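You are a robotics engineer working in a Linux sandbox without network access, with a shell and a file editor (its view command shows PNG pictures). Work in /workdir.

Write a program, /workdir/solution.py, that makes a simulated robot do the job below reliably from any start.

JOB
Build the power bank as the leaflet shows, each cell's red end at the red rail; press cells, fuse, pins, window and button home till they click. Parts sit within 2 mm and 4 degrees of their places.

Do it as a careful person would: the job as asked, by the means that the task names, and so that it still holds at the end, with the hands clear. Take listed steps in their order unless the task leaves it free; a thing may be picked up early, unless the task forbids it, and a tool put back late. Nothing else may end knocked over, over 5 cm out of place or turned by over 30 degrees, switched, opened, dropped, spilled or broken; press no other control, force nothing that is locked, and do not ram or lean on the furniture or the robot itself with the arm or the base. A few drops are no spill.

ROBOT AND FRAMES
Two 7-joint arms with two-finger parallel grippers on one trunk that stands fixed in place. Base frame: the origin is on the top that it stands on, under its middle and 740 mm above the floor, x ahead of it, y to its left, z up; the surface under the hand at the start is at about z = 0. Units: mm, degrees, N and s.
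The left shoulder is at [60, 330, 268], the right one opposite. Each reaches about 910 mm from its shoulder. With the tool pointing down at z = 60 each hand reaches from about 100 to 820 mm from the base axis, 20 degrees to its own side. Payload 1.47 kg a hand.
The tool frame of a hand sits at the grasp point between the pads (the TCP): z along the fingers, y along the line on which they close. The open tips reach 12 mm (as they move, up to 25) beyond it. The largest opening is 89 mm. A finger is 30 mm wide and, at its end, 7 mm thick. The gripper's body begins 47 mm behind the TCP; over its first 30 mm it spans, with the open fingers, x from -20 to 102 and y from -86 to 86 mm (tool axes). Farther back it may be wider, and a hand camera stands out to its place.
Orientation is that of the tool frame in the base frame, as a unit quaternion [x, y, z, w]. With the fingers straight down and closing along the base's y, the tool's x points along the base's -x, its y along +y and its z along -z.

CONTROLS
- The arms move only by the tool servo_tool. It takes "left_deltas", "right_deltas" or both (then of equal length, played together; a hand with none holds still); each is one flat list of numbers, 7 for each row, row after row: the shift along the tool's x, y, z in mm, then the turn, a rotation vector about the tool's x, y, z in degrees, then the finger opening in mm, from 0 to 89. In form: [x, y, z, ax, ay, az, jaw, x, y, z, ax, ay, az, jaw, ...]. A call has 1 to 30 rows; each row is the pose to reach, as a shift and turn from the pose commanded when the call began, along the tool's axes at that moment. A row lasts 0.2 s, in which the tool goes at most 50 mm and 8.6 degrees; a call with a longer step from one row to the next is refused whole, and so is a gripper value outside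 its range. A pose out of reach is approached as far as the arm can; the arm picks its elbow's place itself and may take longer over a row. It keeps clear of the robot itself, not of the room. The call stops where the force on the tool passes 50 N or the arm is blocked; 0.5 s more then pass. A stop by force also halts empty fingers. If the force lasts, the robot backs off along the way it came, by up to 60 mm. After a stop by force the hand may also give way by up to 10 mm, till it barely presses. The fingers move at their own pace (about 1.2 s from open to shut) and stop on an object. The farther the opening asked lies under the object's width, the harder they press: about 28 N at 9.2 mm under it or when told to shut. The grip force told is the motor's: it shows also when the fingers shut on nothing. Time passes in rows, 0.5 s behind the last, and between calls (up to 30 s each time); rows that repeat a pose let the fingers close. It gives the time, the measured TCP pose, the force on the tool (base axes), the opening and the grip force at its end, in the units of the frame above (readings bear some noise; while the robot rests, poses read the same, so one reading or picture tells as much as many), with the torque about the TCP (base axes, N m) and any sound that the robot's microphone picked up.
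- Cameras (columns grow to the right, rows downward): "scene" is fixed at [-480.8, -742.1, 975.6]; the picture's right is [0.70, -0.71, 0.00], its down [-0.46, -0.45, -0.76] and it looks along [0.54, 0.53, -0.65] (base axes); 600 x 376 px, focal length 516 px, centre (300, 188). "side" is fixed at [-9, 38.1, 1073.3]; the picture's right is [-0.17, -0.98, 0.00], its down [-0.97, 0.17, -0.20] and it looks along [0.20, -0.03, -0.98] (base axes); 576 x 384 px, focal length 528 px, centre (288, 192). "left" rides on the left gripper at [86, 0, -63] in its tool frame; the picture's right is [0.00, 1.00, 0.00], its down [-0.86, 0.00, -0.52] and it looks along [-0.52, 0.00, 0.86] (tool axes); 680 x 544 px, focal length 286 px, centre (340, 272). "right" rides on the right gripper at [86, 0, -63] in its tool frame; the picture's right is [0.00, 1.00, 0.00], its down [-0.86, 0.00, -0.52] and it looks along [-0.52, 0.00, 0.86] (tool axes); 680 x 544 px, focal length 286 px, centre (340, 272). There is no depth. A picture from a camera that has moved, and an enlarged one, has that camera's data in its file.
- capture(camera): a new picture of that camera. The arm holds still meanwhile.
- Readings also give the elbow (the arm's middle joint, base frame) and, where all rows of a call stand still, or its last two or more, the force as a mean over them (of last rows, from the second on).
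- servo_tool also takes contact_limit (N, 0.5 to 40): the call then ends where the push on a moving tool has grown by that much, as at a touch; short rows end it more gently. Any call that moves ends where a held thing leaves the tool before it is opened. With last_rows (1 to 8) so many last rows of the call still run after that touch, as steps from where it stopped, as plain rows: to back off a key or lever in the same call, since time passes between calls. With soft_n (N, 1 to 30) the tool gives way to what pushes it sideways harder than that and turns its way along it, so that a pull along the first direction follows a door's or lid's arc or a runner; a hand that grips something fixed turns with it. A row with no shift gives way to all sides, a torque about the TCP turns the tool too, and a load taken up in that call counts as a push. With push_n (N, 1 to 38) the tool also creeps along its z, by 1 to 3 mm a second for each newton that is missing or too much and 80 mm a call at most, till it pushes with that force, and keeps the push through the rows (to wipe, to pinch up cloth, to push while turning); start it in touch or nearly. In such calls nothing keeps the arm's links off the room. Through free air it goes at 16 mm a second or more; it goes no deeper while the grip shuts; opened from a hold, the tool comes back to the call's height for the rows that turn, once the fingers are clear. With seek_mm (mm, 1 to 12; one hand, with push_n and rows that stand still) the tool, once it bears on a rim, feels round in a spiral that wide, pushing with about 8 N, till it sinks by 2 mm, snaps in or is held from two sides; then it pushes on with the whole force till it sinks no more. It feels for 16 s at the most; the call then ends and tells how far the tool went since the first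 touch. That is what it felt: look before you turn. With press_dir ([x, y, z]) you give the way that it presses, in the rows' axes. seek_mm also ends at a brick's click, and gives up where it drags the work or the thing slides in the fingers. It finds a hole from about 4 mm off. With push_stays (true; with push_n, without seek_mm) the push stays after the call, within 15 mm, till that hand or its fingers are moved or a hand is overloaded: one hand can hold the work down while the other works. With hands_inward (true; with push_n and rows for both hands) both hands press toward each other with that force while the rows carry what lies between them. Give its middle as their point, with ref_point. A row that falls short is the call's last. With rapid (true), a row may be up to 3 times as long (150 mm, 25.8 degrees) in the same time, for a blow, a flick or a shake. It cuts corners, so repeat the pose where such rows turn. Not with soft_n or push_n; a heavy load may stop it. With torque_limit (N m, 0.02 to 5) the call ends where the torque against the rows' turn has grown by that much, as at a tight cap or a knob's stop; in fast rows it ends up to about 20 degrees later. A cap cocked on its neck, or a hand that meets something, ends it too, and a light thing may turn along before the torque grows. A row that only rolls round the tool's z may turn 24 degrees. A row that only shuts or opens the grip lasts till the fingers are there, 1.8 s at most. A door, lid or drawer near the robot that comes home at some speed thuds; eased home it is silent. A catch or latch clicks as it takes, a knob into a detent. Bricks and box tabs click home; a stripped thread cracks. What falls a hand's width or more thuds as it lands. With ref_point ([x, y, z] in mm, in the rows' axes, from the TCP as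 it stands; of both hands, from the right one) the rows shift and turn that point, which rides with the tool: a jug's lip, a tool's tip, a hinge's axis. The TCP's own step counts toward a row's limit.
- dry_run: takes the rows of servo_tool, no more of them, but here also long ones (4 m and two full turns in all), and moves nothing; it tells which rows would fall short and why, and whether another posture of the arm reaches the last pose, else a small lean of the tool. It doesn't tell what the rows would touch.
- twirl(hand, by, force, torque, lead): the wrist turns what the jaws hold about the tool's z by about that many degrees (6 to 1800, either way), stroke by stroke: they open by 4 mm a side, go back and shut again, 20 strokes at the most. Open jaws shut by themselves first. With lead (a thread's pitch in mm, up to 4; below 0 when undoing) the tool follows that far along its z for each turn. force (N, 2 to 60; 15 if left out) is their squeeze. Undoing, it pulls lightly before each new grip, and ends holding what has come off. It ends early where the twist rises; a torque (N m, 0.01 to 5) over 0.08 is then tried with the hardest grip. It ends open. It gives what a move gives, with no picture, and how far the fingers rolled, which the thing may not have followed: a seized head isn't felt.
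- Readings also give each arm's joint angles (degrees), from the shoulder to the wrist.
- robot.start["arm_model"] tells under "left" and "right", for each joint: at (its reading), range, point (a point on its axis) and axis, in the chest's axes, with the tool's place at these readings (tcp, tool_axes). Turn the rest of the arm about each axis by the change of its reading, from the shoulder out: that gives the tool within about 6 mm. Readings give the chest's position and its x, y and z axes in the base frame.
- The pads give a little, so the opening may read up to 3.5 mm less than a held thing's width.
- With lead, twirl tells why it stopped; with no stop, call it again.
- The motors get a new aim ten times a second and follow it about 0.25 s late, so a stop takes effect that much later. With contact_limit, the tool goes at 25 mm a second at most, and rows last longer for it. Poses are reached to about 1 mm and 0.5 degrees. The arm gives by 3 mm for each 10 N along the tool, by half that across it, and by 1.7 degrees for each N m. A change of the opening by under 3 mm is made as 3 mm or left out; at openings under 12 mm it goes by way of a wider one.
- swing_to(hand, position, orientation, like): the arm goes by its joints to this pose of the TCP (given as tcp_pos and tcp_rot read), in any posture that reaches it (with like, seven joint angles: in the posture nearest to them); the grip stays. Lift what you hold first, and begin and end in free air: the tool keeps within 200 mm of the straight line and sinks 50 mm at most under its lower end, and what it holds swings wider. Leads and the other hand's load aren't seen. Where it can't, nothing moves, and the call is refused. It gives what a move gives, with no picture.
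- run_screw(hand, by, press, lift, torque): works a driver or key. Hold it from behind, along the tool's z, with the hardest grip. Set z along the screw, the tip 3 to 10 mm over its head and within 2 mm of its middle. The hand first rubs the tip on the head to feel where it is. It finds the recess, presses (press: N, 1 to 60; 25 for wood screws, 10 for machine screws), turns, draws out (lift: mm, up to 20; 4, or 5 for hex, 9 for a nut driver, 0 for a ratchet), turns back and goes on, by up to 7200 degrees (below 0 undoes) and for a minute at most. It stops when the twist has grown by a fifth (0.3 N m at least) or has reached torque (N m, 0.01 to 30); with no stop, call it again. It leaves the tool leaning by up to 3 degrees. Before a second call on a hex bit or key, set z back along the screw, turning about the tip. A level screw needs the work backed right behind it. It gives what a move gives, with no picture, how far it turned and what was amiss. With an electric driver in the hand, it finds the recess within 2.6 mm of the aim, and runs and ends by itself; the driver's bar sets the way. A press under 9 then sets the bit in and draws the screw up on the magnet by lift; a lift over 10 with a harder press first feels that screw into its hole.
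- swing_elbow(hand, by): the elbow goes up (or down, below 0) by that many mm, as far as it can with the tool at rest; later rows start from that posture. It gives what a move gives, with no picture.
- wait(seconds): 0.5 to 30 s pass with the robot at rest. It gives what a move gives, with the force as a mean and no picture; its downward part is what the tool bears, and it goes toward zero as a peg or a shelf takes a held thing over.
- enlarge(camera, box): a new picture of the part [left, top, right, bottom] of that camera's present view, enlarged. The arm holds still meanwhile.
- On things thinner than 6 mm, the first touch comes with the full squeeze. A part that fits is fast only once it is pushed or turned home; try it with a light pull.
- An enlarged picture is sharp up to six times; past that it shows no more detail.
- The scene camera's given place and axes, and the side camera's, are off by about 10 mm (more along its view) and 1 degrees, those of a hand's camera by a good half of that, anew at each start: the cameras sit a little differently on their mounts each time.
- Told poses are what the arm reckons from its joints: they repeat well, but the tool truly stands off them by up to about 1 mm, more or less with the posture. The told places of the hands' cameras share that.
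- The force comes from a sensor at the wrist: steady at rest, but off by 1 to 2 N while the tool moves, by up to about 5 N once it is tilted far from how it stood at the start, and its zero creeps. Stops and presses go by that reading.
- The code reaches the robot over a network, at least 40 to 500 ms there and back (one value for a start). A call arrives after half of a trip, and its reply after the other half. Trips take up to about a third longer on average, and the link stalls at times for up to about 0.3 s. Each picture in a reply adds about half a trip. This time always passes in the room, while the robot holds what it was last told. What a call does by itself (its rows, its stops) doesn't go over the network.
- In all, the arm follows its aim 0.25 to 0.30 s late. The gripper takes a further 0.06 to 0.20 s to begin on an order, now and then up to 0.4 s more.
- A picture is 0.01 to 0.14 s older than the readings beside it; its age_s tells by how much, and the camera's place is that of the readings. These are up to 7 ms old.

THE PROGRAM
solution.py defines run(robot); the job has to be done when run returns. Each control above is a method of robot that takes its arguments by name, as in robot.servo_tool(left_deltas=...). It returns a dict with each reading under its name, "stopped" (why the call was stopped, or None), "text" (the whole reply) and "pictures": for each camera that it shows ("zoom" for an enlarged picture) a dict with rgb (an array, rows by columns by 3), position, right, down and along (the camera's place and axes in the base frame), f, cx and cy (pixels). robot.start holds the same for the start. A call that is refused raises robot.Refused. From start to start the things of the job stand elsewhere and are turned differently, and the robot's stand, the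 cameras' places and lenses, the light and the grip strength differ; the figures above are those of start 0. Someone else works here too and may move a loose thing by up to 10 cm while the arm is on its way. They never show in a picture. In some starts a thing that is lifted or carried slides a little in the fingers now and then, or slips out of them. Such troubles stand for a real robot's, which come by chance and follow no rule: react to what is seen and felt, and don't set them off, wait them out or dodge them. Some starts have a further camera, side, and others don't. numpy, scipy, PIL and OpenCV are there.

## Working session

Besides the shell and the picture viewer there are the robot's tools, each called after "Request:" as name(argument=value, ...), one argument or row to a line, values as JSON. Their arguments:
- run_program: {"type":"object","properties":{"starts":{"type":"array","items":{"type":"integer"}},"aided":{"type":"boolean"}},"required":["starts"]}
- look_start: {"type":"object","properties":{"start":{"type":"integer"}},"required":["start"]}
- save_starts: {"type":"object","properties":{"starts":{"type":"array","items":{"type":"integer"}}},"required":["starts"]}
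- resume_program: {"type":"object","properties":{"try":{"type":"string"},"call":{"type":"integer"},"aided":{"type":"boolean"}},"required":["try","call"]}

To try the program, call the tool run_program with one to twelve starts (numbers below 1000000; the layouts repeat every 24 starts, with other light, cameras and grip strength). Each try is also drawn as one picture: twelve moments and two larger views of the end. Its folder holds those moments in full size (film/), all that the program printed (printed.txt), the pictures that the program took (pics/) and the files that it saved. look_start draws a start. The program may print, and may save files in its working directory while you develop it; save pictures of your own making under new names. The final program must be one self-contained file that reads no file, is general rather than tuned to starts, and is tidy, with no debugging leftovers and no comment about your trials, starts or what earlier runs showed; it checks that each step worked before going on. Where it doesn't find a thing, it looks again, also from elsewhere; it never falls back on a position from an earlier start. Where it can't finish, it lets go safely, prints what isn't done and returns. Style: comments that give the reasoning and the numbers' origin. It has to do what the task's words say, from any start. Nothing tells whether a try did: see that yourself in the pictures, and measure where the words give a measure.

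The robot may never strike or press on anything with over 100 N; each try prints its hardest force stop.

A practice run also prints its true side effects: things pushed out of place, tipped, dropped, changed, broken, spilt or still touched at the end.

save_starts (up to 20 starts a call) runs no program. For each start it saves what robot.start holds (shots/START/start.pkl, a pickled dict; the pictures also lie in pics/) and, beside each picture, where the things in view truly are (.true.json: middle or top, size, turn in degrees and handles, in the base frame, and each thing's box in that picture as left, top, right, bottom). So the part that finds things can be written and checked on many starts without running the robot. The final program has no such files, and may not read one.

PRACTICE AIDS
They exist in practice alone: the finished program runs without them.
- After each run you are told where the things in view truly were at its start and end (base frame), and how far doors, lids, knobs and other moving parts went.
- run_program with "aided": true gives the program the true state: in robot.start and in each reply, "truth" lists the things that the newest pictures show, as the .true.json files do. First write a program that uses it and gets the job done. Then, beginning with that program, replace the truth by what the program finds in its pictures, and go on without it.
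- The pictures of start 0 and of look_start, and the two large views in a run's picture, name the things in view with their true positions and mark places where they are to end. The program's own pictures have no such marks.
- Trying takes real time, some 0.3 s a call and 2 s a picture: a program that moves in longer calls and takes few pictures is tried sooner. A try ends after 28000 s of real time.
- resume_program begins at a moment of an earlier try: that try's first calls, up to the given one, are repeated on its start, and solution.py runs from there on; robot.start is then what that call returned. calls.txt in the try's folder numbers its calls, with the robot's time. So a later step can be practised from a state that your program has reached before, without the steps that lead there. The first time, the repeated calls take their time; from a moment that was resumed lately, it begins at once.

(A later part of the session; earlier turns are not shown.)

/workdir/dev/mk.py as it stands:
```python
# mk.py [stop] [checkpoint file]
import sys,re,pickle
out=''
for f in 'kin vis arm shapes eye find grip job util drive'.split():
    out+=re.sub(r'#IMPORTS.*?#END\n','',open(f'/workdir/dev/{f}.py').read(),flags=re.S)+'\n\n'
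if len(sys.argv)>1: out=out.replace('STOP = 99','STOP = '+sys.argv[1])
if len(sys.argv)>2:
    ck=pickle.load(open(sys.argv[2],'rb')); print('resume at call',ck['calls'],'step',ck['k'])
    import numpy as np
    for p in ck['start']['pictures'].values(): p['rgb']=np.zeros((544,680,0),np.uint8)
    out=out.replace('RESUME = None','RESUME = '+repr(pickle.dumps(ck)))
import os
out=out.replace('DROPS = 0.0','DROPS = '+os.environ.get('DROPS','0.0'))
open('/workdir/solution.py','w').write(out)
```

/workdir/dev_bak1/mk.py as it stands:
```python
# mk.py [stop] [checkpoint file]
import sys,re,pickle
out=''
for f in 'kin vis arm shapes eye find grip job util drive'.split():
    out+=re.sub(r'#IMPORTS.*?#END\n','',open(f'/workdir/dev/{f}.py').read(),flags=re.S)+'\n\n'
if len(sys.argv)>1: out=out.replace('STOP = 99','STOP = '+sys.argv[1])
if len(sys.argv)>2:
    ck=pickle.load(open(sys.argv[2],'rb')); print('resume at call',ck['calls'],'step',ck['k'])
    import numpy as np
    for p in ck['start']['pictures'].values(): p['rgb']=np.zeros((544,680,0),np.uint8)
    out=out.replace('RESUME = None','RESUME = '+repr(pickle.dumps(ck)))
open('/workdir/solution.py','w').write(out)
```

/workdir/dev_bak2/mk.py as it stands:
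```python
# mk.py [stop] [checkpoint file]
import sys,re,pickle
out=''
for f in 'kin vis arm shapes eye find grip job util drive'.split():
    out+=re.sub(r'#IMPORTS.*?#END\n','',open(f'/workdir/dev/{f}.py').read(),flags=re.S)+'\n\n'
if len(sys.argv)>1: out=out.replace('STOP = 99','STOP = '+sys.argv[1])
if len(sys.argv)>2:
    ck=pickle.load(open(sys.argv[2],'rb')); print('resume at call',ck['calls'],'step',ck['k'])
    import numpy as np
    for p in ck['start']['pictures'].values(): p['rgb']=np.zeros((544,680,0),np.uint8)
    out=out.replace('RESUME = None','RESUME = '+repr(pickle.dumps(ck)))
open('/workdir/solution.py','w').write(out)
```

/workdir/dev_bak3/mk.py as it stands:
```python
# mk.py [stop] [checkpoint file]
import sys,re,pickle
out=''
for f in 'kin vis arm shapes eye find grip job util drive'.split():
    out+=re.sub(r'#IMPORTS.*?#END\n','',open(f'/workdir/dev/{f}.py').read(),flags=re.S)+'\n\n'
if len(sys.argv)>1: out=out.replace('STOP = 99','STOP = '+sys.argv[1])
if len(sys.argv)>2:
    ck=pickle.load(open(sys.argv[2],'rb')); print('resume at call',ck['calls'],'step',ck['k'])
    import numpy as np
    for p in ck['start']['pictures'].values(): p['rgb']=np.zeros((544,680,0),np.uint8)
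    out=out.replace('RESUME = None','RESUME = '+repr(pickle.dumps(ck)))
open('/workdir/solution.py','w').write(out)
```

```bash
cd /workdir; cat dev/drive.py dev/util.py dev/sm.py; sed -n 254,438p dev/job.py
```

```text
RESUME = None
STOP = 99
def checkpoint(job):
    k = len(job.seats)
    hands = {h.name: dict(mount=h.mount, told_mount=h.told_mount, jaw=h.jaw, aim=h.aim, parked=h.parked) for h in job.rig.arms}
    start = {k: v for k, v in job.rig.first.items() if k != 'pictures'}
    start['pictures'] = {h: job.rig.first['pictures'][h] for h in hands}
    pickle.dump(dict(start=start, hands=hands, leaflet=(job.leaflet, job.leaflet_score), k=k, calls=job.rig.calls, seats=[(p.name, s) for p, s in job.seats.items()],
                     things=[(t.name, t.local) for t in job.things]), open(f'ck{k}.pkl', 'wb'))
    pickle.dump(SWINGS, open('swings.pkl', 'wb'))
    print(f'==== {k} {(job.missing() + ["end"])[0]} call {job.rig.calls} clock {job.rig.reply["clock"]:.0f} real {time.time() - T0:.0f} cpu {time.process_time():.0f} rss {resource.getrusage(0).ru_maxrss // 1000}')
T0 = time.time()
class Proxy:
    def __init__(s, robot, start): s._r, s.start = robot, start
    def __getattr__(s, k): return getattr(s._r, k)
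DROPS = 0.0
def sabotage(job):
    """practice only: let parts fall over the case, to exercise the recovery"""
    rng = np.random.default_rng(int(abs(job.rig.first['right_tcp_pos'][0]) * 10 + job.rig.first['pictures']['left']['f'] * 100 + len(job.seats)))
    sight, done = job.sight_case, set()
    def sight_case(pic, near=False):
        part = next((t for t in job.things if t.hand), None)
        if part and not near and len(job.seats) not in done:
            done.add(len(job.seats))
            if rng.random() < DROPS:
                hand = part.hand
                size = rng.choice([0.15, 1, 1, 2])
                if part.name == 'lid': hand.line(shift(*(job.case.T[:3, 3] - part.place) * (1, 1, 0)) @ hand.aim)
                T = shift(*rng.normal(0, 8 * size, 2), 4) @ hand.aim @ moved(np.eye(4), np.r_[0, 0, 0, rng.normal(0, (0.12 if part.radius < 25 else 0.04) * size, 3)])
                if hand.glide([T]):
                    print('SABOTAGE', part.name, size, part.place)
                    load, hand.load = hand.load, []
                    jaw = hand.jaw
                    hand.set_jaw(job.width + 10)
                    hand.set_jaw(jaw)
                    hand.load = load
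                    hand.set_jaw(jaw)
        return sight(pic, near)
    job.sight_case = sight_case
def run(robot):
    import traceback
    try:
        if RESUME:
            ck = pickle.loads(RESUME)
            job = Job(Proxy(robot, ck['start']))
            job.rig.first, job.rig.reply, job.rig.calls = ck['start'], robot.start, ck['calls']
            for h in job.rig.arms: h.__dict__.update(ck['hands'][h.name])
            job.leaflet, job.leaflet_score = ck['leaflet']
            for name, s in ck['seats']: job.seat(next(t for t in job.things if t.name == name), s)
            rest = list(job.things)
            for name, T in ck['things']: t = next(t for t in rest if t.name == name); rest.remove(t); t.put(T)
        else:
            job = Job(robot); job.rig.first = robot.start
            job.calibrate(); job.survey()
        sabotage(job)
        while job.missing() and len(job.seats) < STOP:
            checkpoint(job)
            job.fit_next()
        checkpoint(job)
        job.leave()
    except Exception:
        print(traceback.format_exc()); builtins.print(traceback.format_exc()[-200:])
import pickle,time,builtins,os
np.set_printoptions(precision=2,suppress=True,linewidth=200)
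_log=open('log.txt','w')
def print(*a,**k): builtins.print(*a,**k,file=_log,flush=True)
KNOWN=('clock','left_','right_','chest','left joints','right joints')
def brief(r,h,tag=''):
    t=[l for l in r['text'].split('\n') if not l.startswith(KNOWN)]
    print(tag,round(r['clock'],1),h,r[h+'_tcp_pos'],'F',r[h+'_force'],'gap',r[h+'_finger_gap'],r[h+'_finger_force'],t or '')
_n=[0]; TAG=['']
def keep(hand,shot,pic):
    _n[0]+=1; name=f'p{_n[0]:03d}_{hand.name[0]}_{TAG[0]}'
    d={k:v for k,v in shot.items() if k!='rgb'}; d.update(tool=pic.tool,mount=hand.mount,told=hand.told_mount,gap=hand.gap,oT=hand.other.T,ogap=hand.other.gap,hand=hand.name)
    pickle.dump(d,open(name+'.pkl','wb')); cv2.imwrite(name+'.png',shot['rgb'][...,::-1]); pic.name=name
    if resource.getrusage(0).ru_maxrss>480000: print('MEMORY',resource.getrusage(0).ru_maxrss); os._exit(3)
import resource,signal
signal.alarm(5000); cv2.setNumThreads(1)
SWINGS=[]
def told_truth(job,part,tag):
    tr=job.rig.truth
    if not tr: return
    want={'case':'power bank case','lid':'power bank lid','pad':'cell pad','cell':'round cell','pin':'corner pin','torch':'torch module','fuse':'flat fuse','board':'socket board'}.get(part.name)
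    c=[t for t in tr if t['name']==want or want is None and part.name in t['name']]
    if not c: return print('truth',tag,part.name,'none',set(t['name'] for t in tr))
    t=min(c,key=lambda t:np.linalg.norm(part.place-t['centre'])); tool=part.hand.T
    print('truth',tag,part.name,'off',tool[:3,:3].T@(t['centre']-part.place),'tilt',t['tilt'],round(np.degrees(np.arccos(np.clip(part.T[2,2],-1,1)))),'yaw',t['yaw'],round(np.degrees(np.arctan2(part.T[1,0],part.T[0,0]))),'g',(-tool[2,:3]).round(1))
def dump(job,part,pics,place,reach):
    pickle.dump(dict(name=part.name,pics=[p.name for p in pics],place=place,reach=reach,seats=[(p.name,s) for p,s in job.seats.items()],
        things=[(t.name,None if t is part else t.T) for t in job.things],leaflet=job.leaflet),open(f'fall_{pics[0].name[:4]}.pkl','wb'))
# sm.py run... : one line a step
import sys,re,glob
for run in [d for a in sys.argv[1:] for d in sorted(glob.glob(f'/workdir/runs/{a}*'))]:
    log=re.sub(r'np.float64\(([^)]*)\)',r'\1',open(run+'/log.txt').read()); print('#',run.split('/')[-1], re.findall(r'FAILED.*',log.split('==== ')[0]) or '')
    for b in log.split('==== ')[1:]:
        h=b.split(); o=f'{h[0]} {h[1][:3]} c{h[3]}:'; mx=0; n=0
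        for l in b.splitlines()[1:]:
            w=l.split(); f=[float(x) for x in re.findall(r'-?\d+\.\d*',l)]
            if not w: continue
            if w[0]=='push': mx=max(mx,f[5]); n+=1; last=f; continue
            if n: o+=f' ({n}:{mx:.0f}N z{last[2]:.1f}'+(f' xy{max(abs(last[0]),abs(last[1])):.0f}' if max(abs(last[0]),abs(last[1]))>1.5 else '')+')'; n=mx=0
            if w[0]=='inspect': o+=f' i{f[0]*100:.0f}'
            elif w[0]=='plan': o+=' '+re.findall(r"'(.)",l)[0].upper()+f'{f[0]:.0f}'
            elif w[0]=='hover' and f[0]<.7: o+=f' hov{f[0]*100:.0f}'
            elif w[0]=='proceed' and w[1]!='install': o+=' '+w[1].upper()
            elif w[0]=='hold' and (f[0]<.55 or f[4]>f[0]+.06): o+=f' hold{f[0]*100:.0f}/{f[4]*100:.0f}[{f[5]:.0f},{f[6]:.0f},{f[7]:.0f}]{w[-1]}'
            elif w[0]=='case' and (f[0]<.55 or max(abs(f[1]),abs(f[2]))>2.5): o+=f' case{f[0]*100:.0f}[{f[1]:.0f},{f[2]:.0f}]'
            elif w[0]=='set': o+=f' o{f[-1]:.1f}'
            elif w[0]=='home' and f[0]<.72: o+=f' home{f[0]*100:.0f}{w[-1]}'
            elif w[0]=='!!': o+=' *' if "['heard: snap'] None" in l else ' !!'+l[6:150]
            elif w[0] in('FAILED','SLID','gone','Traceback','SWING','MEMORY'): o+=' <'+l[:60].strip()+'>' if w[0]!='SWING' else ''
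        print(o[:int(__import__('os').environ.get('W',420))])
                hand.set_jaw(0)
                hand.travel(run)
                break
        else:
            raise NoWay(f'no hand can get at the {part.name}')
        (_, tool, end), before = run, part.place
        print('drag', part.name, hand.name, 'top' if rests else 'push', round(options[0][0]), before, (end - tool)[:3, 3], tool[:3, 2], tool[:3, 0])  #DEV
        hand.open_wide([35, 20])
        self.hover(part, hand)
        hand.set_jaw(0)
        tool, move = shift(*part.place - before) @ tool, (end - tool)[:3, 3]
        hand.line(run_to(tool)[0] @ shift(z=3))
        if rests:
            self.approach(hand, shift(z=4) @ tool)
            reached = self.bear_down(hand, shift(z=-3) @ tool, 0)[2, 3] < tool[2, 3] + 3
        else:
            reached = self.approach(hand, tool @ shift(z=-9)) and self.approach(hand, tool, 2.5, step=3)
        if not reached:
            raise Failed(f'the fingers met something at the {part.name}')
        hand.line(shift(*move - 1.2 * rests * EZ) @ hand.aim, step=4, contact_limit=12)    # 1.2 mm of give press with 4 N
        self.note('dragged', hand)  #DEV
        part.put(shift(*(hand.T - tool)[:2, 3]) @ part.T)
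        if not rests:
            hand.line(shift(*-4 * unit(move)) @ hand.aim)
        hand.lift(10, step=5)

    def check_hold(self, part, pic):
        """Set right where the part is in the fingers. It may have slid along the pads or turned between them."""
        hand, tool = part.hand, part.hand.T
        if not holds(hand, self.width):
            raise Slipped(f'the {part.name} has turned in the fingers')

        def judged(T, mm, degrees):
            return part.judge(T, [pic], stiffness((mm, 0.1, mm), (0.4, degrees, 0.4), tool), (), (1.5, 1, 0.6, 0.5))

        told_truth(self, part, TAG[0])  #DEV
        merit, T = judged(part.T, 1.5 if part.name in ('pin', 'button') else 0.4, 1)       # a round head tells its distance well
        pivot = tool @ shift(z=tip_reach(self.width) - 5)
        poses = [pivot @ spin(EY, a) @ inv(pivot) @ part.T for a in np.linspace(-1, 1, 13) * min(30, 900 / part.radius)]
        slides = lattice(10, 1) @ tool[:3, [0, 2, 1]].T
        other, slid = max((judged(T, 1.5, 4) for _, T in match(part.solids, poses, [pic], slides, 0.8)[:4]), key=lambda f: f[0])
        print('hold', part.name, round(merit, 2), (offset_of(inv(tool) @ T, part.local) * (1, 1, 1, 57, 57, 57))[::2 if 0 else 1][[0, 2, 4]], 'or', round(other, 2), (offset_of(inv(tool) @ slid, part.local) * (1, 1, 1, 57, 57, 57))[[0, 2, 4]], 'gap', hand.gap, pic.name[:4])  #DEV
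        if other > merit + 0.3:
            part.put(slid, hand)
            hand.load = spheres_round(part)
            raise Slipped(f'the {part.name} has slid in the fingers')
        part.put(T, hand)

    # ---- from hand to hand

    def meetings(self, part, taker):
        """Poses of the part in the air at which its holder and the other hand could both have it."""
        side, ahead = part.hand.chain.side, part.local[2, :3]                              # ahead: the giver's z on the part
        half = np.degrees(np.arccos(np.clip(-ahead[2], -1, 1))) / 2
        across, middle = unit(ahead + EZ), unit(ahead - EZ) if half < 80 else EX
        pair = np.column_stack([np.cross(across, middle), across, middle])
        pitches = (0, -20, 20) if half < 80 else range(0, 360, 45)
        return [pose(turn(EZ, yaw) @ turn(EY, pitch) @ np.diag([side, -side, -1]) @ pair.T, (x, y, z))
                for x, y, z in ((300, 0, 110), (330, 0, 190)) for yaw in (0, -25, 25) for pitch in pitches]

    def hand_over(self, part, width, local):
        giver, taker = part.hand, part.hand.other
        TAG[0] = 'give_' + part.name  #DEV
        taker.park()
        taker.set_jaw(opening(width) + PEEK)
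        poses = self.meetings(part, taker)
        efforts = self.efforts(giver, [[T @ inv(part.local)] for T in poses], floor=CLUTTER_TOP)
        efforts += self.efforts(taker, [[T @ inv(local) @ shift(z=-back) for back in (60, 0)] for T in poses], floor=CLUTTER_TOP, other=False)
        if np.isinf(efforts.min()):
            raise NoWay('the hands cannot meet')
        giver.travel([poses[efforts.argmin()] @ inv(part.local)])
        self.check_hold(part, giver.picture(around(apply(part.T, part.points), 12)))
        taker.travel([part.T @ inv(local) @ shift(z=-back) for back in (60, 25, 0)], near=True)
        # The giver's fingers are large and well known: they show the taker's camera how the two arms' reckonings differ.
        # That holds across its view; along it, their size in the picture tells less than the arms do.
        tips = [s.placed(inv(part.local)) for s in fingers(round(giver.gap, 1))]
        T, pics = part.T, []
        for back in (60, 22):
            taker.line(T @ inv(local) @ shift(z=-back))
            pics.append(taker.picture(around(apply(T, part.points), 22)))
            pics[-1].screens.pop()
            if len(pics) == 1:
                T = match(part.solids + tips, [T], pics, lattice(8, 1.6) @ pics[0].T[:3, :3].T, 1.5)[0][1]
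            view = frame(pics[-1].T[:3, 0], part.place - pics[-1].eye)
            T, share = fit(part.solids + tips, T, pics, stiffness((1.5, 1.5, 0.03), 0.5, view), middle=part.T)
            print('meet', round(share, 2), offset_of(T, part.T) * (1, 1, 1, 57, 57, 57))  #DEV
        seen, share = fit(part.solids, T, pics, stiffness((0.5, 0.5, 0.8), 1, view), (1.2, 0.8, 0.5), [(tips, T)])
        print('meet part', round(share, 2), offset_of(seen, T) * (1, 1, 1, 57, 57, 57))  #DEV
        if share < 0.25:
            taker.line(taker.aim @ shift(z=-50))
            raise Failed(f'the {part.name} is not seen in the other hand')
        taker.set_jaw(opening(width))
        before = part.local, self.width
        try:
            if not self.approach(taker, seen @ inv(local), 2, step=5):
                raise Failed('the hands met too early')
            part.put(seen)
            self.close_on(part, taker, width, local)
        except Failed:
            part.hand, (part.local, self.width) = giver, before
            taker.line(taker.aim @ shift(z=-60))
            raise
        giver.load = []
        giver.set_jaw(before[1] + 16)
        giver.line(giver.aim @ shift(z=-70))
        self.note('given', taker)  #DEV

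    def clearings(self, part):
        """The three spots, on the table or in a tray, that have the most room round them and are handy for both arms."""
        spots = lattice(400, 10) + (290, 0, 0)
        spots = spots[np.abs(spots[:, 0] - 290) < 95]
        spots[:, 2] = [self.level_at(spot) for spot in spots]
        merit = gaps(spots[:, None] + EZ, self.walls(part), part.radius + 35).min(axis=0) - 0.06 * np.linalg.norm(spots - (300, 0, 0), axis=1)
        found = []
        for _ in range(3):
            found.append(spots[merit.argmax()])
            merit[np.linalg.norm(spots - found[-1], axis=1) < 70] = -np.inf
        return found

    def put_down(self, part):
        """Lay a held part down so that it can be taken anew by a better grasp."""
        hand, things, walls = part.hand, self.obstacles(part), self.walls(part)
        TAG[0] = 'put_' + part.name  #DEV
        held, ways = Grasps(self.width, part.local[None], np.zeros(1)), []
        spots, ups = self.clearings(part), RESTS.get(part.name, [UP] if self.lay[2] > -0.5 else FLANKS)
        for spot in spots:
            for up, yaw in [(up, yaw) for up in (*ups, self.lay) for yaw in range(0, 360, 30)]:
                T = pose(turn(EZ, yaw) @ resting(up)) @ shift(*-part.middle)
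                T = shift(*spot - EZ * apply(T, part.points)[:, 2].min()) @ T
                room = gaps(apply(T, part.skin)[None] + EZ, walls, 10).min()
                if room > 2 and (found := settings(held, np.eye(4), T, 12, things, 55)):
                    ways.append(found._replace(costs=found.costs + 10 - room + (angle_between(T, part.levelled(T, 0)) + capsized(part, up)) / 3))
        options = []
        for found in sorted(self.in_reach(hand, ways), key=lambda w: w.costs[0] + self.random.uniform(0, 6))[:30]:
            if len(options) < 8 or min(options)[0] > found.costs[0] + PUT_DOWN:
                rest = part.levelled(found.home, apply(found.home, part.points)[:, 2].min())
                options.append((found.costs[0] + self.outlook(part, rest), len(options), shift(z=found.drops[0] - 0.5) @ found.tools[0]))
        tools = [tool for *_, tool in sorted(options)[:4]]
        print('put down', part.name, len(ways), [(round(float(c)), t[:3, 3].round().tolist()) for c, _, t in sorted(options)[:3]])  #DEV
        plumb = [pose(down(yaw)) for yaw in range(0, 360, 90)]      # failing those, it falls the last few mm as it is held
        tools += [shift(*spot + EZ * (2 - hand.lowest(T))) @ T for spot in spots[:2] for T in plumb]
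        hand.other.park()
        tool = tools[hand.travel_any([[self.above(hand, tool), tool] for tool in tools])]
        self.approach(hand, tool)
        self.put_downs += 1
        self.let_go(part)

    # ---- into the case

    def above(self, hand, tool):
        """The pose straight over this one in which the hand and its load clear everything on the table."""
        return shift(z=CLUTTER_TOP + 12 - hand.lowest(tool)) @ tool

    def move_case(self):
        """Slide the case the least way to where a hand can come straight down on all its homes."""
        case, things = self.case, self.obstacles(self.case)
        self.inspect(case)
        rim = np.vstack([np.linspace(*ends, 50) for ends in box((-104, 104), (-41, 41), (3, 9)).ends])
        goals = [shift(*step) @ case.T @ spin(EZ, angle) for step in lattice(100, 10) for angle in (0, -12, 12, -24, 24)]
        costs = [max(cramped(T) + 20, 0) + 0.1 * distance(T, case.T) + 0.3 * angle_between(T, case.T) for T in goals]
        options = []
        for k in np.argsort(costs)[:250]:
            room = gaps(np.array([apply(between(case.T, goals[k], share), rim) for share in np.linspace(0, 1, 7)]), things, 20).min(axis=0)
            if room.min() > min(room[0], 2) - 0.5 and cramped(goals[k]) < cramped(case.T) - 5:
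                options.append((costs[k] + 20 - room[-1], k))
        picks = pickings(case, all_grasps(case), things)
        for _, k in sorted(options)[:6]:
            plans = []
            for hand in self.rig.arms:
                for pick in self.in_reach(hand, picks):
                    ends = goals[k] @ np.linalg.inv(pick.grasps.local)
                    sums = pick.costs + crowding(ends, pick.grasps.width, things)
                    i = sums.argmin()
                    cost = sums[i] + self.efforts(hand, [[pick.tools[i], ends[i]]], jaw=89)[0]
                    plans += [Plan(cost, hand, pick.grasps.width, pick.grasps.local[i], pick.tools[i], ends[i])] * bool(np.isfinite(cost))
            if plans:
                print('move case', round(cramped(case.T)), round(cramped(goals[k])), (goals[k] - case.T)[:3, 3], round(angle_between(goals[k], case.T)))  #DEV
                self.take(case, sorted(plans, key=lambda plan: plan.cost))
                hand, end = case.hand, goals[k] @ inv(case.local)
                try:
                    hand.servo([shift(z=1.5) @ T for T in hand.steps(hand.aim, end, 5)], contact_limit=15)
                    self.approach(hand, shift(z=-1.5) @ hand.aim)
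                finally:
                    self.let_go(case)
                return self.inspect(case)
```

```bash
cd /workdir; DROPS=0.45 python3 dev/mk.py; grep -n "^DROPS" solution.py
```

```text
2571:DROPS = 0.45
```

Request:
run_program(
  starts=[24,27,30,51],
  aided=true,
)

```text
start 24: the program ran to its end; ended at 1580 s after 1112 calls; force stops 0; side effects: none; picture: runs/037_start24/film.png
truly, at the start (base frame, mm): power bank case middle [176.0, -70.0, 13.0], turned 54.0 degrees; socket board middle [267.0, 369.0, 8.0], turned -138.0 degrees; torch module middle [204.0, 199.0, 12.0], turned 125.0 degrees; cell pad middle [224.0, -310.0, 14.0], turned -90.0 degrees; cell pad middle [179.0, -310.0, 14.0], turned -90.0 degrees; power bank lid middle [306.0, -310.0, 18.0], turned -90.0 degrees; flat fuse middle [271.0, 44.0, 3.0], turned 157.0 degrees; round cell middle [222.0, 279.0, 13.0], turned -128.0 degrees; round cell middle [313.0, 239.0, 14.0], turned 90.0 degrees; round cell middle [313.0, 203.0, 14.0], turned -90.0 degrees; round cell middle [313.0, 167.0, 14.0], turned -90.0 degrees; round cell middle [387.0, 154.0, 9.0], turned -1.0 degrees; round cell middle [313.0, 95.0, 14.0], turned -90.0 degrees; corner pin middle [372.0, 375.0, 7.0], turned 74.0 degrees; corner pin middle [140.0, 374.0, 7.0], turned -119.0 degrees; corner pin middle [136.0, 198.0, 7.0], turned 167.0 degrees
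truly, at the end (base frame, mm): power bank case middle [209.0, -76.0, 13.0], turned 42.0 degrees; socket board middle [294.0, 26.0, 8.0], turned -125.0 degrees; torch module middle [243.0, -12.0, 11.0], turned 42.0 degrees; cell pad middle [183.0, -72.0, 25.0], turned -138.0 degrees; cell pad middle [210.0, -102.0, 25.0], turned -138.0 degrees; power bank lid middle [306.0, -310.0, 18.0], turned -90.0 degrees; flat fuse middle [255.0, -25.0, 14.0], turned 41.0 degrees; round cell middle [172.0, -109.0, 13.0], turned 41.0 degrees; round cell middle [238.0, -50.0, 13.0], turned 41.0 degrees; round cell middle [221.0, -65.0, 13.0], turned 42.0 degrees; round cell middle [188.0, -95.0, 13.0], turned 42.0 degrees; round cell middle [155.0, -124.0, 13.0], turned 42.0 degrees; round cell middle [205.0, -80.0, 13.0], turned 41.0 degrees; corner pin middle [372.0, 375.0, 7.0], turned 74.0 degrees; corner pin middle [140.0, 374.0, 7.0], turned -119.0 degrees; corner pin middle [136.0, 198.0, 7.0], turned 167.0 degrees
vance
    self.fetch(part)
    ~~~~~~~~~~^^^^^^
  File "solution.py", line 2420, in fetch
    raise NoWay(f'no hand can bring the {part.name} home')
<run_path>.NoWay: no hand can bring the board home

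start 27: the program ran to its end; ended at 1311 s after 898 calls; force stops 0; side effects: none; picture: runs/037_start27/film.png
truly, at the start (base frame, mm): power bank case middle [192.0, -67.0, 13.0], turned -105.0 degrees; socket board middle [238.0, 256.0, 12.0], turned 39.0 degrees; torch module middle [178.0, 352.0, 8.0], turned 17.0 degrees; cell pad middle [228.0, -312.0, 14.0], turned -90.0 degrees; cell pad middle [183.0, -312.0, 14.0], turned -90.0 degrees; power bank lid middle [310.0, -312.0, 18.0], turned -90.0 degrees; flat fuse middle [291.0, -34.0, 3.0], turned -92.0 degrees; round cell middle [387.0, 363.0, 9.0], turned -37.0 degrees; round cell middle [275.0, 398.0, 9.0], turned 4.0 degrees; round cell middle [313.0, 203.0, 14.0], turned -90.0 degrees; round cell middle [313.0, 167.0, 14.0], turned -90.0 degrees; round cell middle [313.0, 131.0, 14.0], turned 90.0 degrees; round cell middle [313.0, 95.0, 14.0], turned -90.0 degrees; corner pin middle [227.0, 318.0, 7.0], turned 89.0 degrees; corner pin middle [359.0, 245.0, 11.0], turned 173.0 degrees; corner pin middle [150.0, 297.0, 11.0], turned -52.0 degrees
truly, at the end (base frame, mm): power bank case middle [211.0, -66.0, 13.0], turned -96.0 degrees; socket board middle [187.0, -132.0, 11.0], turned -96.0 degrees; torch module middle [229.0, -136.0, 11.0], turned -96.0 degrees; cell pad middle [228.0, -312.0, 14.0], turned -90.0 degrees; cell pad middle [183.0, -312.0, 14.0], turned -90.0 degrees; power bank lid middle [310.0, -312.0, 18.0], turned -90.0 degrees; flat fuse middle [212.0, -134.0, 14.0], turned -96.0 degrees; round cell middle [218.0, 6.0, 13.0], turned -96.0 degrees; round cell middle [216.0, -16.0, 13.0], turned -95.0 degrees; round cell middle [214.0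, -38.0, 12.0], turned -95.0 degrees; round cell middle [209.0, -83.0, 13.0], turned -95.0 degrees; round cell middle [211.0, -60.0, 13.0], turned -96.0 degrees; round cell middle [207.0, -105.0, 18.0], turned -103.0 degrees; corner pin middle [227.0, 318.0, 7.0], turned 89.0 degrees; corner pin middle [358.0, 245.0, 11.0], turned 118.0 degrees; corner pin middle [150.0, 297.0, 11.0], turned -56.0 degrees
                             ~~~~~~~~~~~~^^^^^^^^^^^^^
  File "solution.py", line 1932, in set_out
    raise NoWay(f'no hand can get at the {part.name}')
<run_path>.NoWay: no hand can get at the cell

start 30: the program ran to its end; ended at 2500 s after 1317 calls; force stops 0; side effects: none; picture: runs/037_start30/film.png
truly, at the start (base frame, mm): power bank case middle [179.0, -65.0, 13.0], turned 91.0 degrees; socket board middle [234.0, 407.0, 8.0], turned -142.0 degrees; torch module middle [384.0, 318.0, 9.0], turned -103.0 degrees; cell pad middle [228.0, -312.0, 14.0], turned -90.0 degrees; cell pad middle [183.0, -312.0, 14.0], turned -90.0 degrees; power bank lid middle [310.0, -312.0, 18.0], turned -90.0 degrees; flat fuse middle [266.0, 157.0, 7.0], turned -73.0 degrees; round cell middle [313.0, 275.0, 14.0], turned -90.0 degrees; round cell middle [308.0, 381.0, 9.0], turned -38.0 degrees; round cell middle [313.0, 203.0, 14.0], turned -90.0 degrees; round cell middle [313.0, 167.0, 14.0], turned -90.0 degrees; round cell middle [401.0, 144.0, 9.0], turned -171.0 degrees; round cell middle [313.0, 95.0, 14.0], turned -90.0 degrees; corner pin middle [142.0, 379.0, 7.0], turned 118.0 degrees; corner pin middle [203.0, 204.0, 11.0], turned 20.0 degrees; corner pin middle [160.0, 229.0, 11.0], turned -42.0 degrees
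truly, at the end (base frame, mm): power bank case middle [222.0, -80.0, 13.0], turned 91.0 degrees; socket board middle [237.0, -11.0, 11.0], turned 91.0 degrees; torch module middle [196.0, -13.0, 11.0], turned 91.0 degrees; cell pad middle [331.0, -52.0, 8.0], turned 60.0 degrees; cell pad middle [329.0, -54.0, 3.0], turned -120.0 degrees; power bank lid middle [310.0, -312.0, 18.0], turned -90.0 degrees; flat fuse middle [212.0, -12.0, 14.0], turned 91.0 degrees; round cell middle [222.0, -86.0, 13.0], turned 91.0 degrees; round cell middle [223.0, -130.0, 12.0], turned 92.0 degrees; round cell middle [221.0, -63.0, 13.0], turned 92.0 degrees; round cell middle [222.0, -108.0, 13.0], turned 91.0 degrees; round cell middle [223.0, -152.0, 13.0], turned 92.0 degrees; round cell middle [221.0, -41.0, 13.0], turned 91.0 degrees; corner pin middle [142.0, 379.0, 7.0], turned 118.0 degrees; corner pin middle [203.0, 204.0, 11.0], turned 20.0 degrees; corner pin middle [160.0, 229.0, 11.0], turned -42.0 degrees
                              ~~~~~~~~~~~~^^^^^^^^^^^^^
  File "solution.py", line 1932, in set_out
    raise NoWay(f'no hand can get at the {part.name}')
<run_path>.NoWay: no hand can get at the pad

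start 51: the program ran to its end; ended at 3403 s after 2469 calls; force stops 0; side effects: none; picture: runs/037_start51/film.png
truly, at the start (base frame, mm): power bank case middle [192.0, -67.0, 13.0], turned -105.0 degrees; socket board middle [238.0, 256.0, 12.0], turned 39.0 degrees; torch module middle [178.0, 352.0, 8.0], turned 17.0 degrees; cell pad middle [228.0, -312.0, 14.0], turned -90.0 degrees; cell pad middle [183.0, -312.0, 14.0], turned -90.0 degrees; power bank lid middle [310.0, -312.0, 18.0], turned -90.0 degrees; flat fuse middle [291.0, -34.0, 3.0], turned -92.0 degrees; round cell middle [387.0, 363.0, 9.0], turned -37.0 degrees; round cell middle [275.0, 398.0, 9.0], turned 4.0 degrees; round cell middle [313.0, 203.0, 14.0], turned -90.0 degrees; round cell middle [313.0, 167.0, 14.0], turned -90.0 degrees; round cell middle [313.0, 131.0, 14.0], turned 90.0 degrees; round cell middle [313.0, 95.0, 14.0], turned -90.0 degrees; corner pin middle [227.0, 318.0, 7.0], turned 89.0 degrees; corner pin middle [359.0, 245.0, 11.0], turned 173.0 degrees; corner pin middle [150.0, 297.0, 11.0], turned -52.0 degrees
truly, at the end (base frame, mm): power bank case middle [190.0, -68.0, 13.0], turned -105.0 degrees; socket board middle [156.0, -128.0, 11.0], turned -105.0 degrees; torch module middle [196.0, -139.0, 11.0], turned -105.0 degrees; cell pad middle [173.0, -44.0, 25.0], turned 73.0 degrees; cell pad middle [213.0, -58.0, 25.0], turned -105.0 degrees; power bank lid middle [190.0, -67.0, 26.0], turned -105.0 degrees; flat fuse middle [179.0, -136.0, 14.0], turned -105.0 degrees; round cell middle [179.0, -105.0, 13.0], turned -105.0 degrees; round cell middle [209.0, 2.0, 12.0], turned -106.0 degrees; round cell middle [185.0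, -84.0, 13.0], turned -105.0 degrees; round cell middle [203.0, -20.0, 13.0], turned -105.0 degrees; round cell middle [197.0, -41.0, 12.0], turned -105.0 degrees; round cell middle [191.0, -62.0, 13.0], turned -105.0 degrees; corner pin middle [242.0, 18.0, 16.0], turned 63.0 degrees; corner pin middle [188.0, 33.0, 17.0], turned 13.0 degrees; corner pin middle [144.0, 243.0, 11.0], turned -75.0 degrees
vance
    self.inspect(part)
    ~~~~~~~~~~~~^^^^^^
  File "solution.py", line 1528, in inspect
    raise Failed(f'the {part.name} is not where it was')
<run_path>.Failed: the pin is not where it was
```

```bash
cd /workdir; W=700 python3 dev/sm.py 037
```

```text
# 037_start24 
0 boa c77: i93 L18 i92 i78 R28 (1:0N z0.4) o3.9
1 tor c135: i83 L97 hov68 PUT_DOWN i92 R21 (1:0N z0.1) o3.6
2 fus c184: i98 L112 PUT_DOWN i100 L65 HAND_OVER hold8/27[17,8,28]p051 hold36/78[3,-8,7]p052 i95 R66 HAND_OVER (6:11N z0.3) o3.3 (5:11N z5.5) * (1:6N z2.7)
3 cel c326: i85 L14 i78 (8:7N z3.9) * (1:9N z2.7)
4 cel c378: i86 R28 o9.0 (6:9N z4.6) * (1:7N z3.2)
5 cel c430: i90 L14 i91 L32 o7.4 (6:8N z5.5) * (1:7N z3.6)
6 cel c506: i96 L10 i88 L36 case71[7,1] o7.1 (6:8N z4.5) * (1:7N z2.9)
7 cel c573: i92 L11 o11.2 (6:8N z3.9) * (1:7N z2.8)
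8 cel c614: i91 L12 i83 L44 o6.7 (6:8N z4.8) * (1:7N z3.3) home67p125
9 pad c685: i95 L57 o1.8
10 pad c722: i97 L21 i93
11 lid c760: home21p142 home18p144 <FAILED the board has left its place 768> <gone button [294.53  25.09   6.62]> <gone board [270.8  -45.29  12.3 ]> i77 <FAILED no hand can bring the board home 802> i74 <FAILED no hand can bring the board home 841> <gone pin [140.87 373.83   9.88]> i84 <FAILED no hand can bring the board home 871> i76 <FAILED no hand can bring the board home 908> i83 <FAILED no hand can bring the board home 944> i73 <FAILED no hand can bring the board home 976> <gone pin [142.7  374.86  10.45]> i83 <FAILED no hand can bring the board home 1005> i76 <FAILED no hand can bring the board home 1038> i77 <FAILED no hand can bring the board home 1073> i74 <FAILED no hand can bring
# 037_start27 
0 boa c78: i79 R23 (2:0N z0.1) o3.6 home65p027
1 tor c106: i79 L42 hold72/81[7,-0,26]p031 hold65/85[5,1,27]p032 (1:0N z-0.2) o3.3
2 fus c145: i102 R67 HAND_OVER (4:9N z0.0) o3.0 (6:10N z4.9) * (1:10N z2.2)
3 cel c213: i83 L12 o9.2 (6:8N z5.2) * (1:7N z3.0)
4 cel c264: i75 R65 hov58 PUT_DOWN i79 L17 !!304 servo_tool [] stopped in row 3 (left hand): the held thing left the tool; the commanded pose is now the measured one i77 L24 !!330 swing_to ['heard: thud'] stopped (left hand): the held thing left the tool; the commanded pose is now the measured one i91 L14 o9.4 (6:8N z4.8) * (1:8N z3.1)
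5 cel c386: i98 L13 o11.3 (7:10N z4.0) * (1:8N z2.2)
6 cel c431: i94 L12 o9.7 home71p083 (6:9N z4.5) * (1:8N z3.2)
7 cel c474: i86 L10 i93 (7:8N z4.4) * (1:7N z3.7)Traceback (most recent call last):
  File "/workdir/dev/sm.py", line 13, in <module>
    elif w[0]=='plan': o+=' '+re.findall(r"'(.)",l)[0].upper()+f'{f[0]:.0f}'
                                                                  ~^^^
IndexError: list index out of range
```

```bash
cd /workdir; sed -i "s/elif w\[0\]=='plan': o+=.*/elif w[0]=='plan': o+=(' '+re.findall(r\"'(.)\",l)[0].upper()+f'{f[0]:.0f}') if f else ' NOPLAN'\n            elif w[0] in('SABOTAGE','SLIPPED','drag','IN'): o+=' ['+w[0][:4]+']'\n            elif w[0]=='grasp' and 'ROUGH' in l: o+='(rough)'/" dev/sm.py; sed -i "s/elif w\[0\]=='!!': o+=.*/elif w[0]=='!!': o+=' *' if \"['heard: snap'] None\" in l else ' !!'+l[3:150].replace('the held thing left the tool; the commanded pose is now the measured one','LEFT').replace('servo_tool','')/" dev/sm.py; W=1500 python3 dev/sm.py 037_start27 037_start30 037_start51 | cut -c1-1500 | tail -n +8
```

```text
6 cel c431: i94 L12 o9.7 home71p083 (6:9N z4.5) * (1:8N z3.2)
7 cel c474: i86 L10 [SABO] [SLIP] i93 [IN] (7:8N z4.4) * (1:7N z3.7)
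8 cel c522: i95 L9 [SABO] [SLIP] i92 NOPLAN <FAILED no hand can get at the cell 552> i83 NOPLAN <FAILED no hand can get at the cell 585> i88 NOPLAN <FAILED no hand can get at the cell 617> i89 NOPLAN <FAILED no hand can get at the cell 653> i93 NOPLAN <FAILED no hand can get at the cell 692> i89 L54 !!!! 737  [] stopped in row 1 (left hand): LEFT <FAILED the left hand missed the cell 738> <gone case [190.71 -62.96  12.96]> <gone cell [ 180.75 -100.48   20.5 ]> <FAILED no cell is to be seen 772> i88 NOPLAN <FAILED no hand can get at the cell 803> i79 NOPLAN <FAILED no hand can get at the cell 837> i91 NOPLAN <FAILED no hand can get at the cell 866> i90 NOPLAN <FAILED no hand can get at the cell 898> <Traceback (most recent call last):>
# 037_start30 
0 boa c76: i86 L8 i88 i70 R44 [SABO] [SLIP] i73 L61 <FAILED the left hand missed the board 179> <gone case [220.14 -65.22  12.72]> <gone board [241.6    5.29  21.45]> i82 L72 hov62 PUT_DOWN i83 L18 (2:0N z0.6) o4.1
1 tor c261: i80 L26 hold68/75[3,-3,5]p052 [SABO] [SLIP] i88 [IN]
2 fus c296: i94 L87 PUT_DOWN i100 L65 HAND_OVER hold6/74[-9,2,-23]p067 [SLIP] i93 L50 HAND_OVER [SABO] [SLIP] i95 R185 PUT_DOWN i87 L68 HAND_OVER case75[1,-3] (4:7N z0.6) o3.6 (5:12N z5.2) * (1:7N z2.4)
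3 cel c495: i81 L16 o11.4 home71p095 (6:9N z5.7) * (1:8N z3.6)
4 cel c542: i80 L18 [SABO] [SLIP] i80 L35 o8.1 (7:9N z3.7) * (1:7N z2.8)
5 cel c616: i90 L12 o11.4 (6:8N z5.8) * (1:6N z3.6)
6 cel c659: i87 L14 [SABO] [SLIP] i86 L39 o12.7 (6:10N z4.8) * (1:8N z3.3)
7 cel c727: i87 L12 [SABO] [SLIP] i87 L51 o13.3 (6:8N z4.6) * (1:9N z3.6)
8 cel c793: i97 L10 o9.1 (6:10N z4.9) * (1:8N z3.4)
9 pad c834: i94 R57 [SABO] [SLIP] i74 [drag] hov68 i79 [drag] i93 L19 o7.6 o7.3 o6.8 o6.5 o6.1 o5.7 o5.1 o5.0 <FAILED the pad does not go in 967> <gone pad [306.08 -48.6    5.69]> i78 [drag] hov62 i80 NOPLAN <FAILED no hand can get at the pad 1023> <gone pad [311.37 -11.04  -5.55]> i61 NOPLAN <FAILED no hand can get at the pad 1059> i67 NOPLAN <FAILED no hand can get at the pad 1089> <gone pad [435.49 474.71  -3.38]> i81 NOPLAN <FAILED no hand can get at the pad 1124> i96 NOPLAN <FAILED no hand can get at the pad 1153> i62 NOPLAN <FAILED no hand can get at the pad 1189> <gone pad [ 82.66 474.53   6.  ]> i96 NOPLAN <FAILED no hand can get at the pad 1224> <FAILED no camera gets there 1253> <gone pad [400.44 471.73   6.  ]> i78 NOPLAN <FAILED no hand can get at the pad 1287> i95 NOPLAN <FAILED no hand can get at the pad 1317> <Traceback (most recent call last):>
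# 037_start51 
0 boa c76: i80 R23 (1:0N z-0.1) o3.4
1 tor c102: i78 L42 (1:0N z-0.6) o2.9
2 fus c142: i103 R66 HAND_OVER (5:8N z-0.1) o2.9 (6:13N z5.0) * (1:9N z2.2)
3 cel c207: i78 R50 o12.5 (6:8N z5.2) * (1:7N z3.4)
4 cel c261: i88 L15 o10.6 home70p056 (6:8N z4.7) * (1:8N z3.1)
5 cel c308: i93 L12 o9.4 (6:10N z4.0) * (1:9N z2.1)
6 cel c350: i93 L10 o8.6 (6:8N z5.3) * (1:7N z3.4)
7 cel c391: i91 L10 !!!! 406  [] stopped in row 1 (left hand): LEFT [SLIP] i93 L12 o11.0 (6:10N z5.3) * (1:7N z3.6)
8 cel c456: <FAILED no cell is to be seen 456> i38 <FAILED the cell is not where it was 496> i74 L14 [SABO] [SLIP] i91 L15 o10.6 (6:9N z4.5) * (1:8N z3.3)
9 pad c614: i97 L19 hold68/93[-2,7,-3]p110 hold67/91[-2,5,-3]p111 o2.3
10 pad c649: i96 L59 o1.8
11 lid c687: home66p120 i89 R12 (3:5N z10.7) o9.7 (3:4N z11.9) o10.9 (4:5N z9.9) o8.9 (10:8N z1.0) o-0.0
12 pin c756: i96 L99(rough) i101 L46 HAND_OVER [SABO] [SLIP] i100 R65 HAND_OVER (9:11N z1.4) * (1:10N z0.3) o-0.8
13 pin c909: i92 R77 PUT_DOWN i99 L48 HAND_OVER case45[-0,-1] (7:11N z5.0) o4.0 (6:13N z5.5) * (1:9N z2.8)
14 pin c1004: i98 [drag] !!!! would meet 1033 [('left', [115.6, 39.1, -120.4, 129.8, 9.0, 55.3, 140.9], array([19.])), ('right', [78.6, 66.9, -27.5, 55.4, 67.5, 91.1, -129.7] <FAILED the fingers met something at the pin 1033> i99 R77 PUT_DOWN i102 L47 HAND_OVER hold16/71[-6,7,-5]p181 [SLIP] i100 L48 HAND_OVER [SABO] [SLIP] i100 L173 PUT_DOWN i101 L47 HAND_OVER case70[1,-3] case44[0,-0] (8:11N z5.4) * (1:9N z2.2) o1.1
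15 pin c1221: i96 <FAILED no hand can get at the pin 1353> i96 [drag] i10 <FAILED the pin is not where it was 1408> i96 [drag] !!!! would meet 1464 [('left', [116.1, 38.8, -120.5, 130.0, 8.2, 54.8, 141.5], array([19.])), ('right', [76.3, 62.5, -20.0, 61.5, 61.1, 86.6, -129.9] <FAILED the fingers met something at the pin 1464> i95 <FAILED no hand can get at the pin 1625> i93 <FAILED no hand can get at the pin 1695> i93 [drag] !!!! would meet 1865 [('left', [122.7, 39.5, -98.3, 164.1, 35.7, 75.1, -31.7], array([13.])), ('right', [46.9, -37.3, -70.6, 119.5, -27.0, 81.4, 57.9 <FAILED the fingers met something at the pin 1865> i87 [drag] <FAILED the fingers met something at the pin 2000> i96 <FAILED no hand can get at the pin 2062> i92 <FAILED no hand can get at the pin 2200> i86 <FAILED no hand can get at the pin 2374> i89 [drag] i95 [drag] i46 <FAILED the pin is not where it was 2469> <Traceback (most recent call last):>
```

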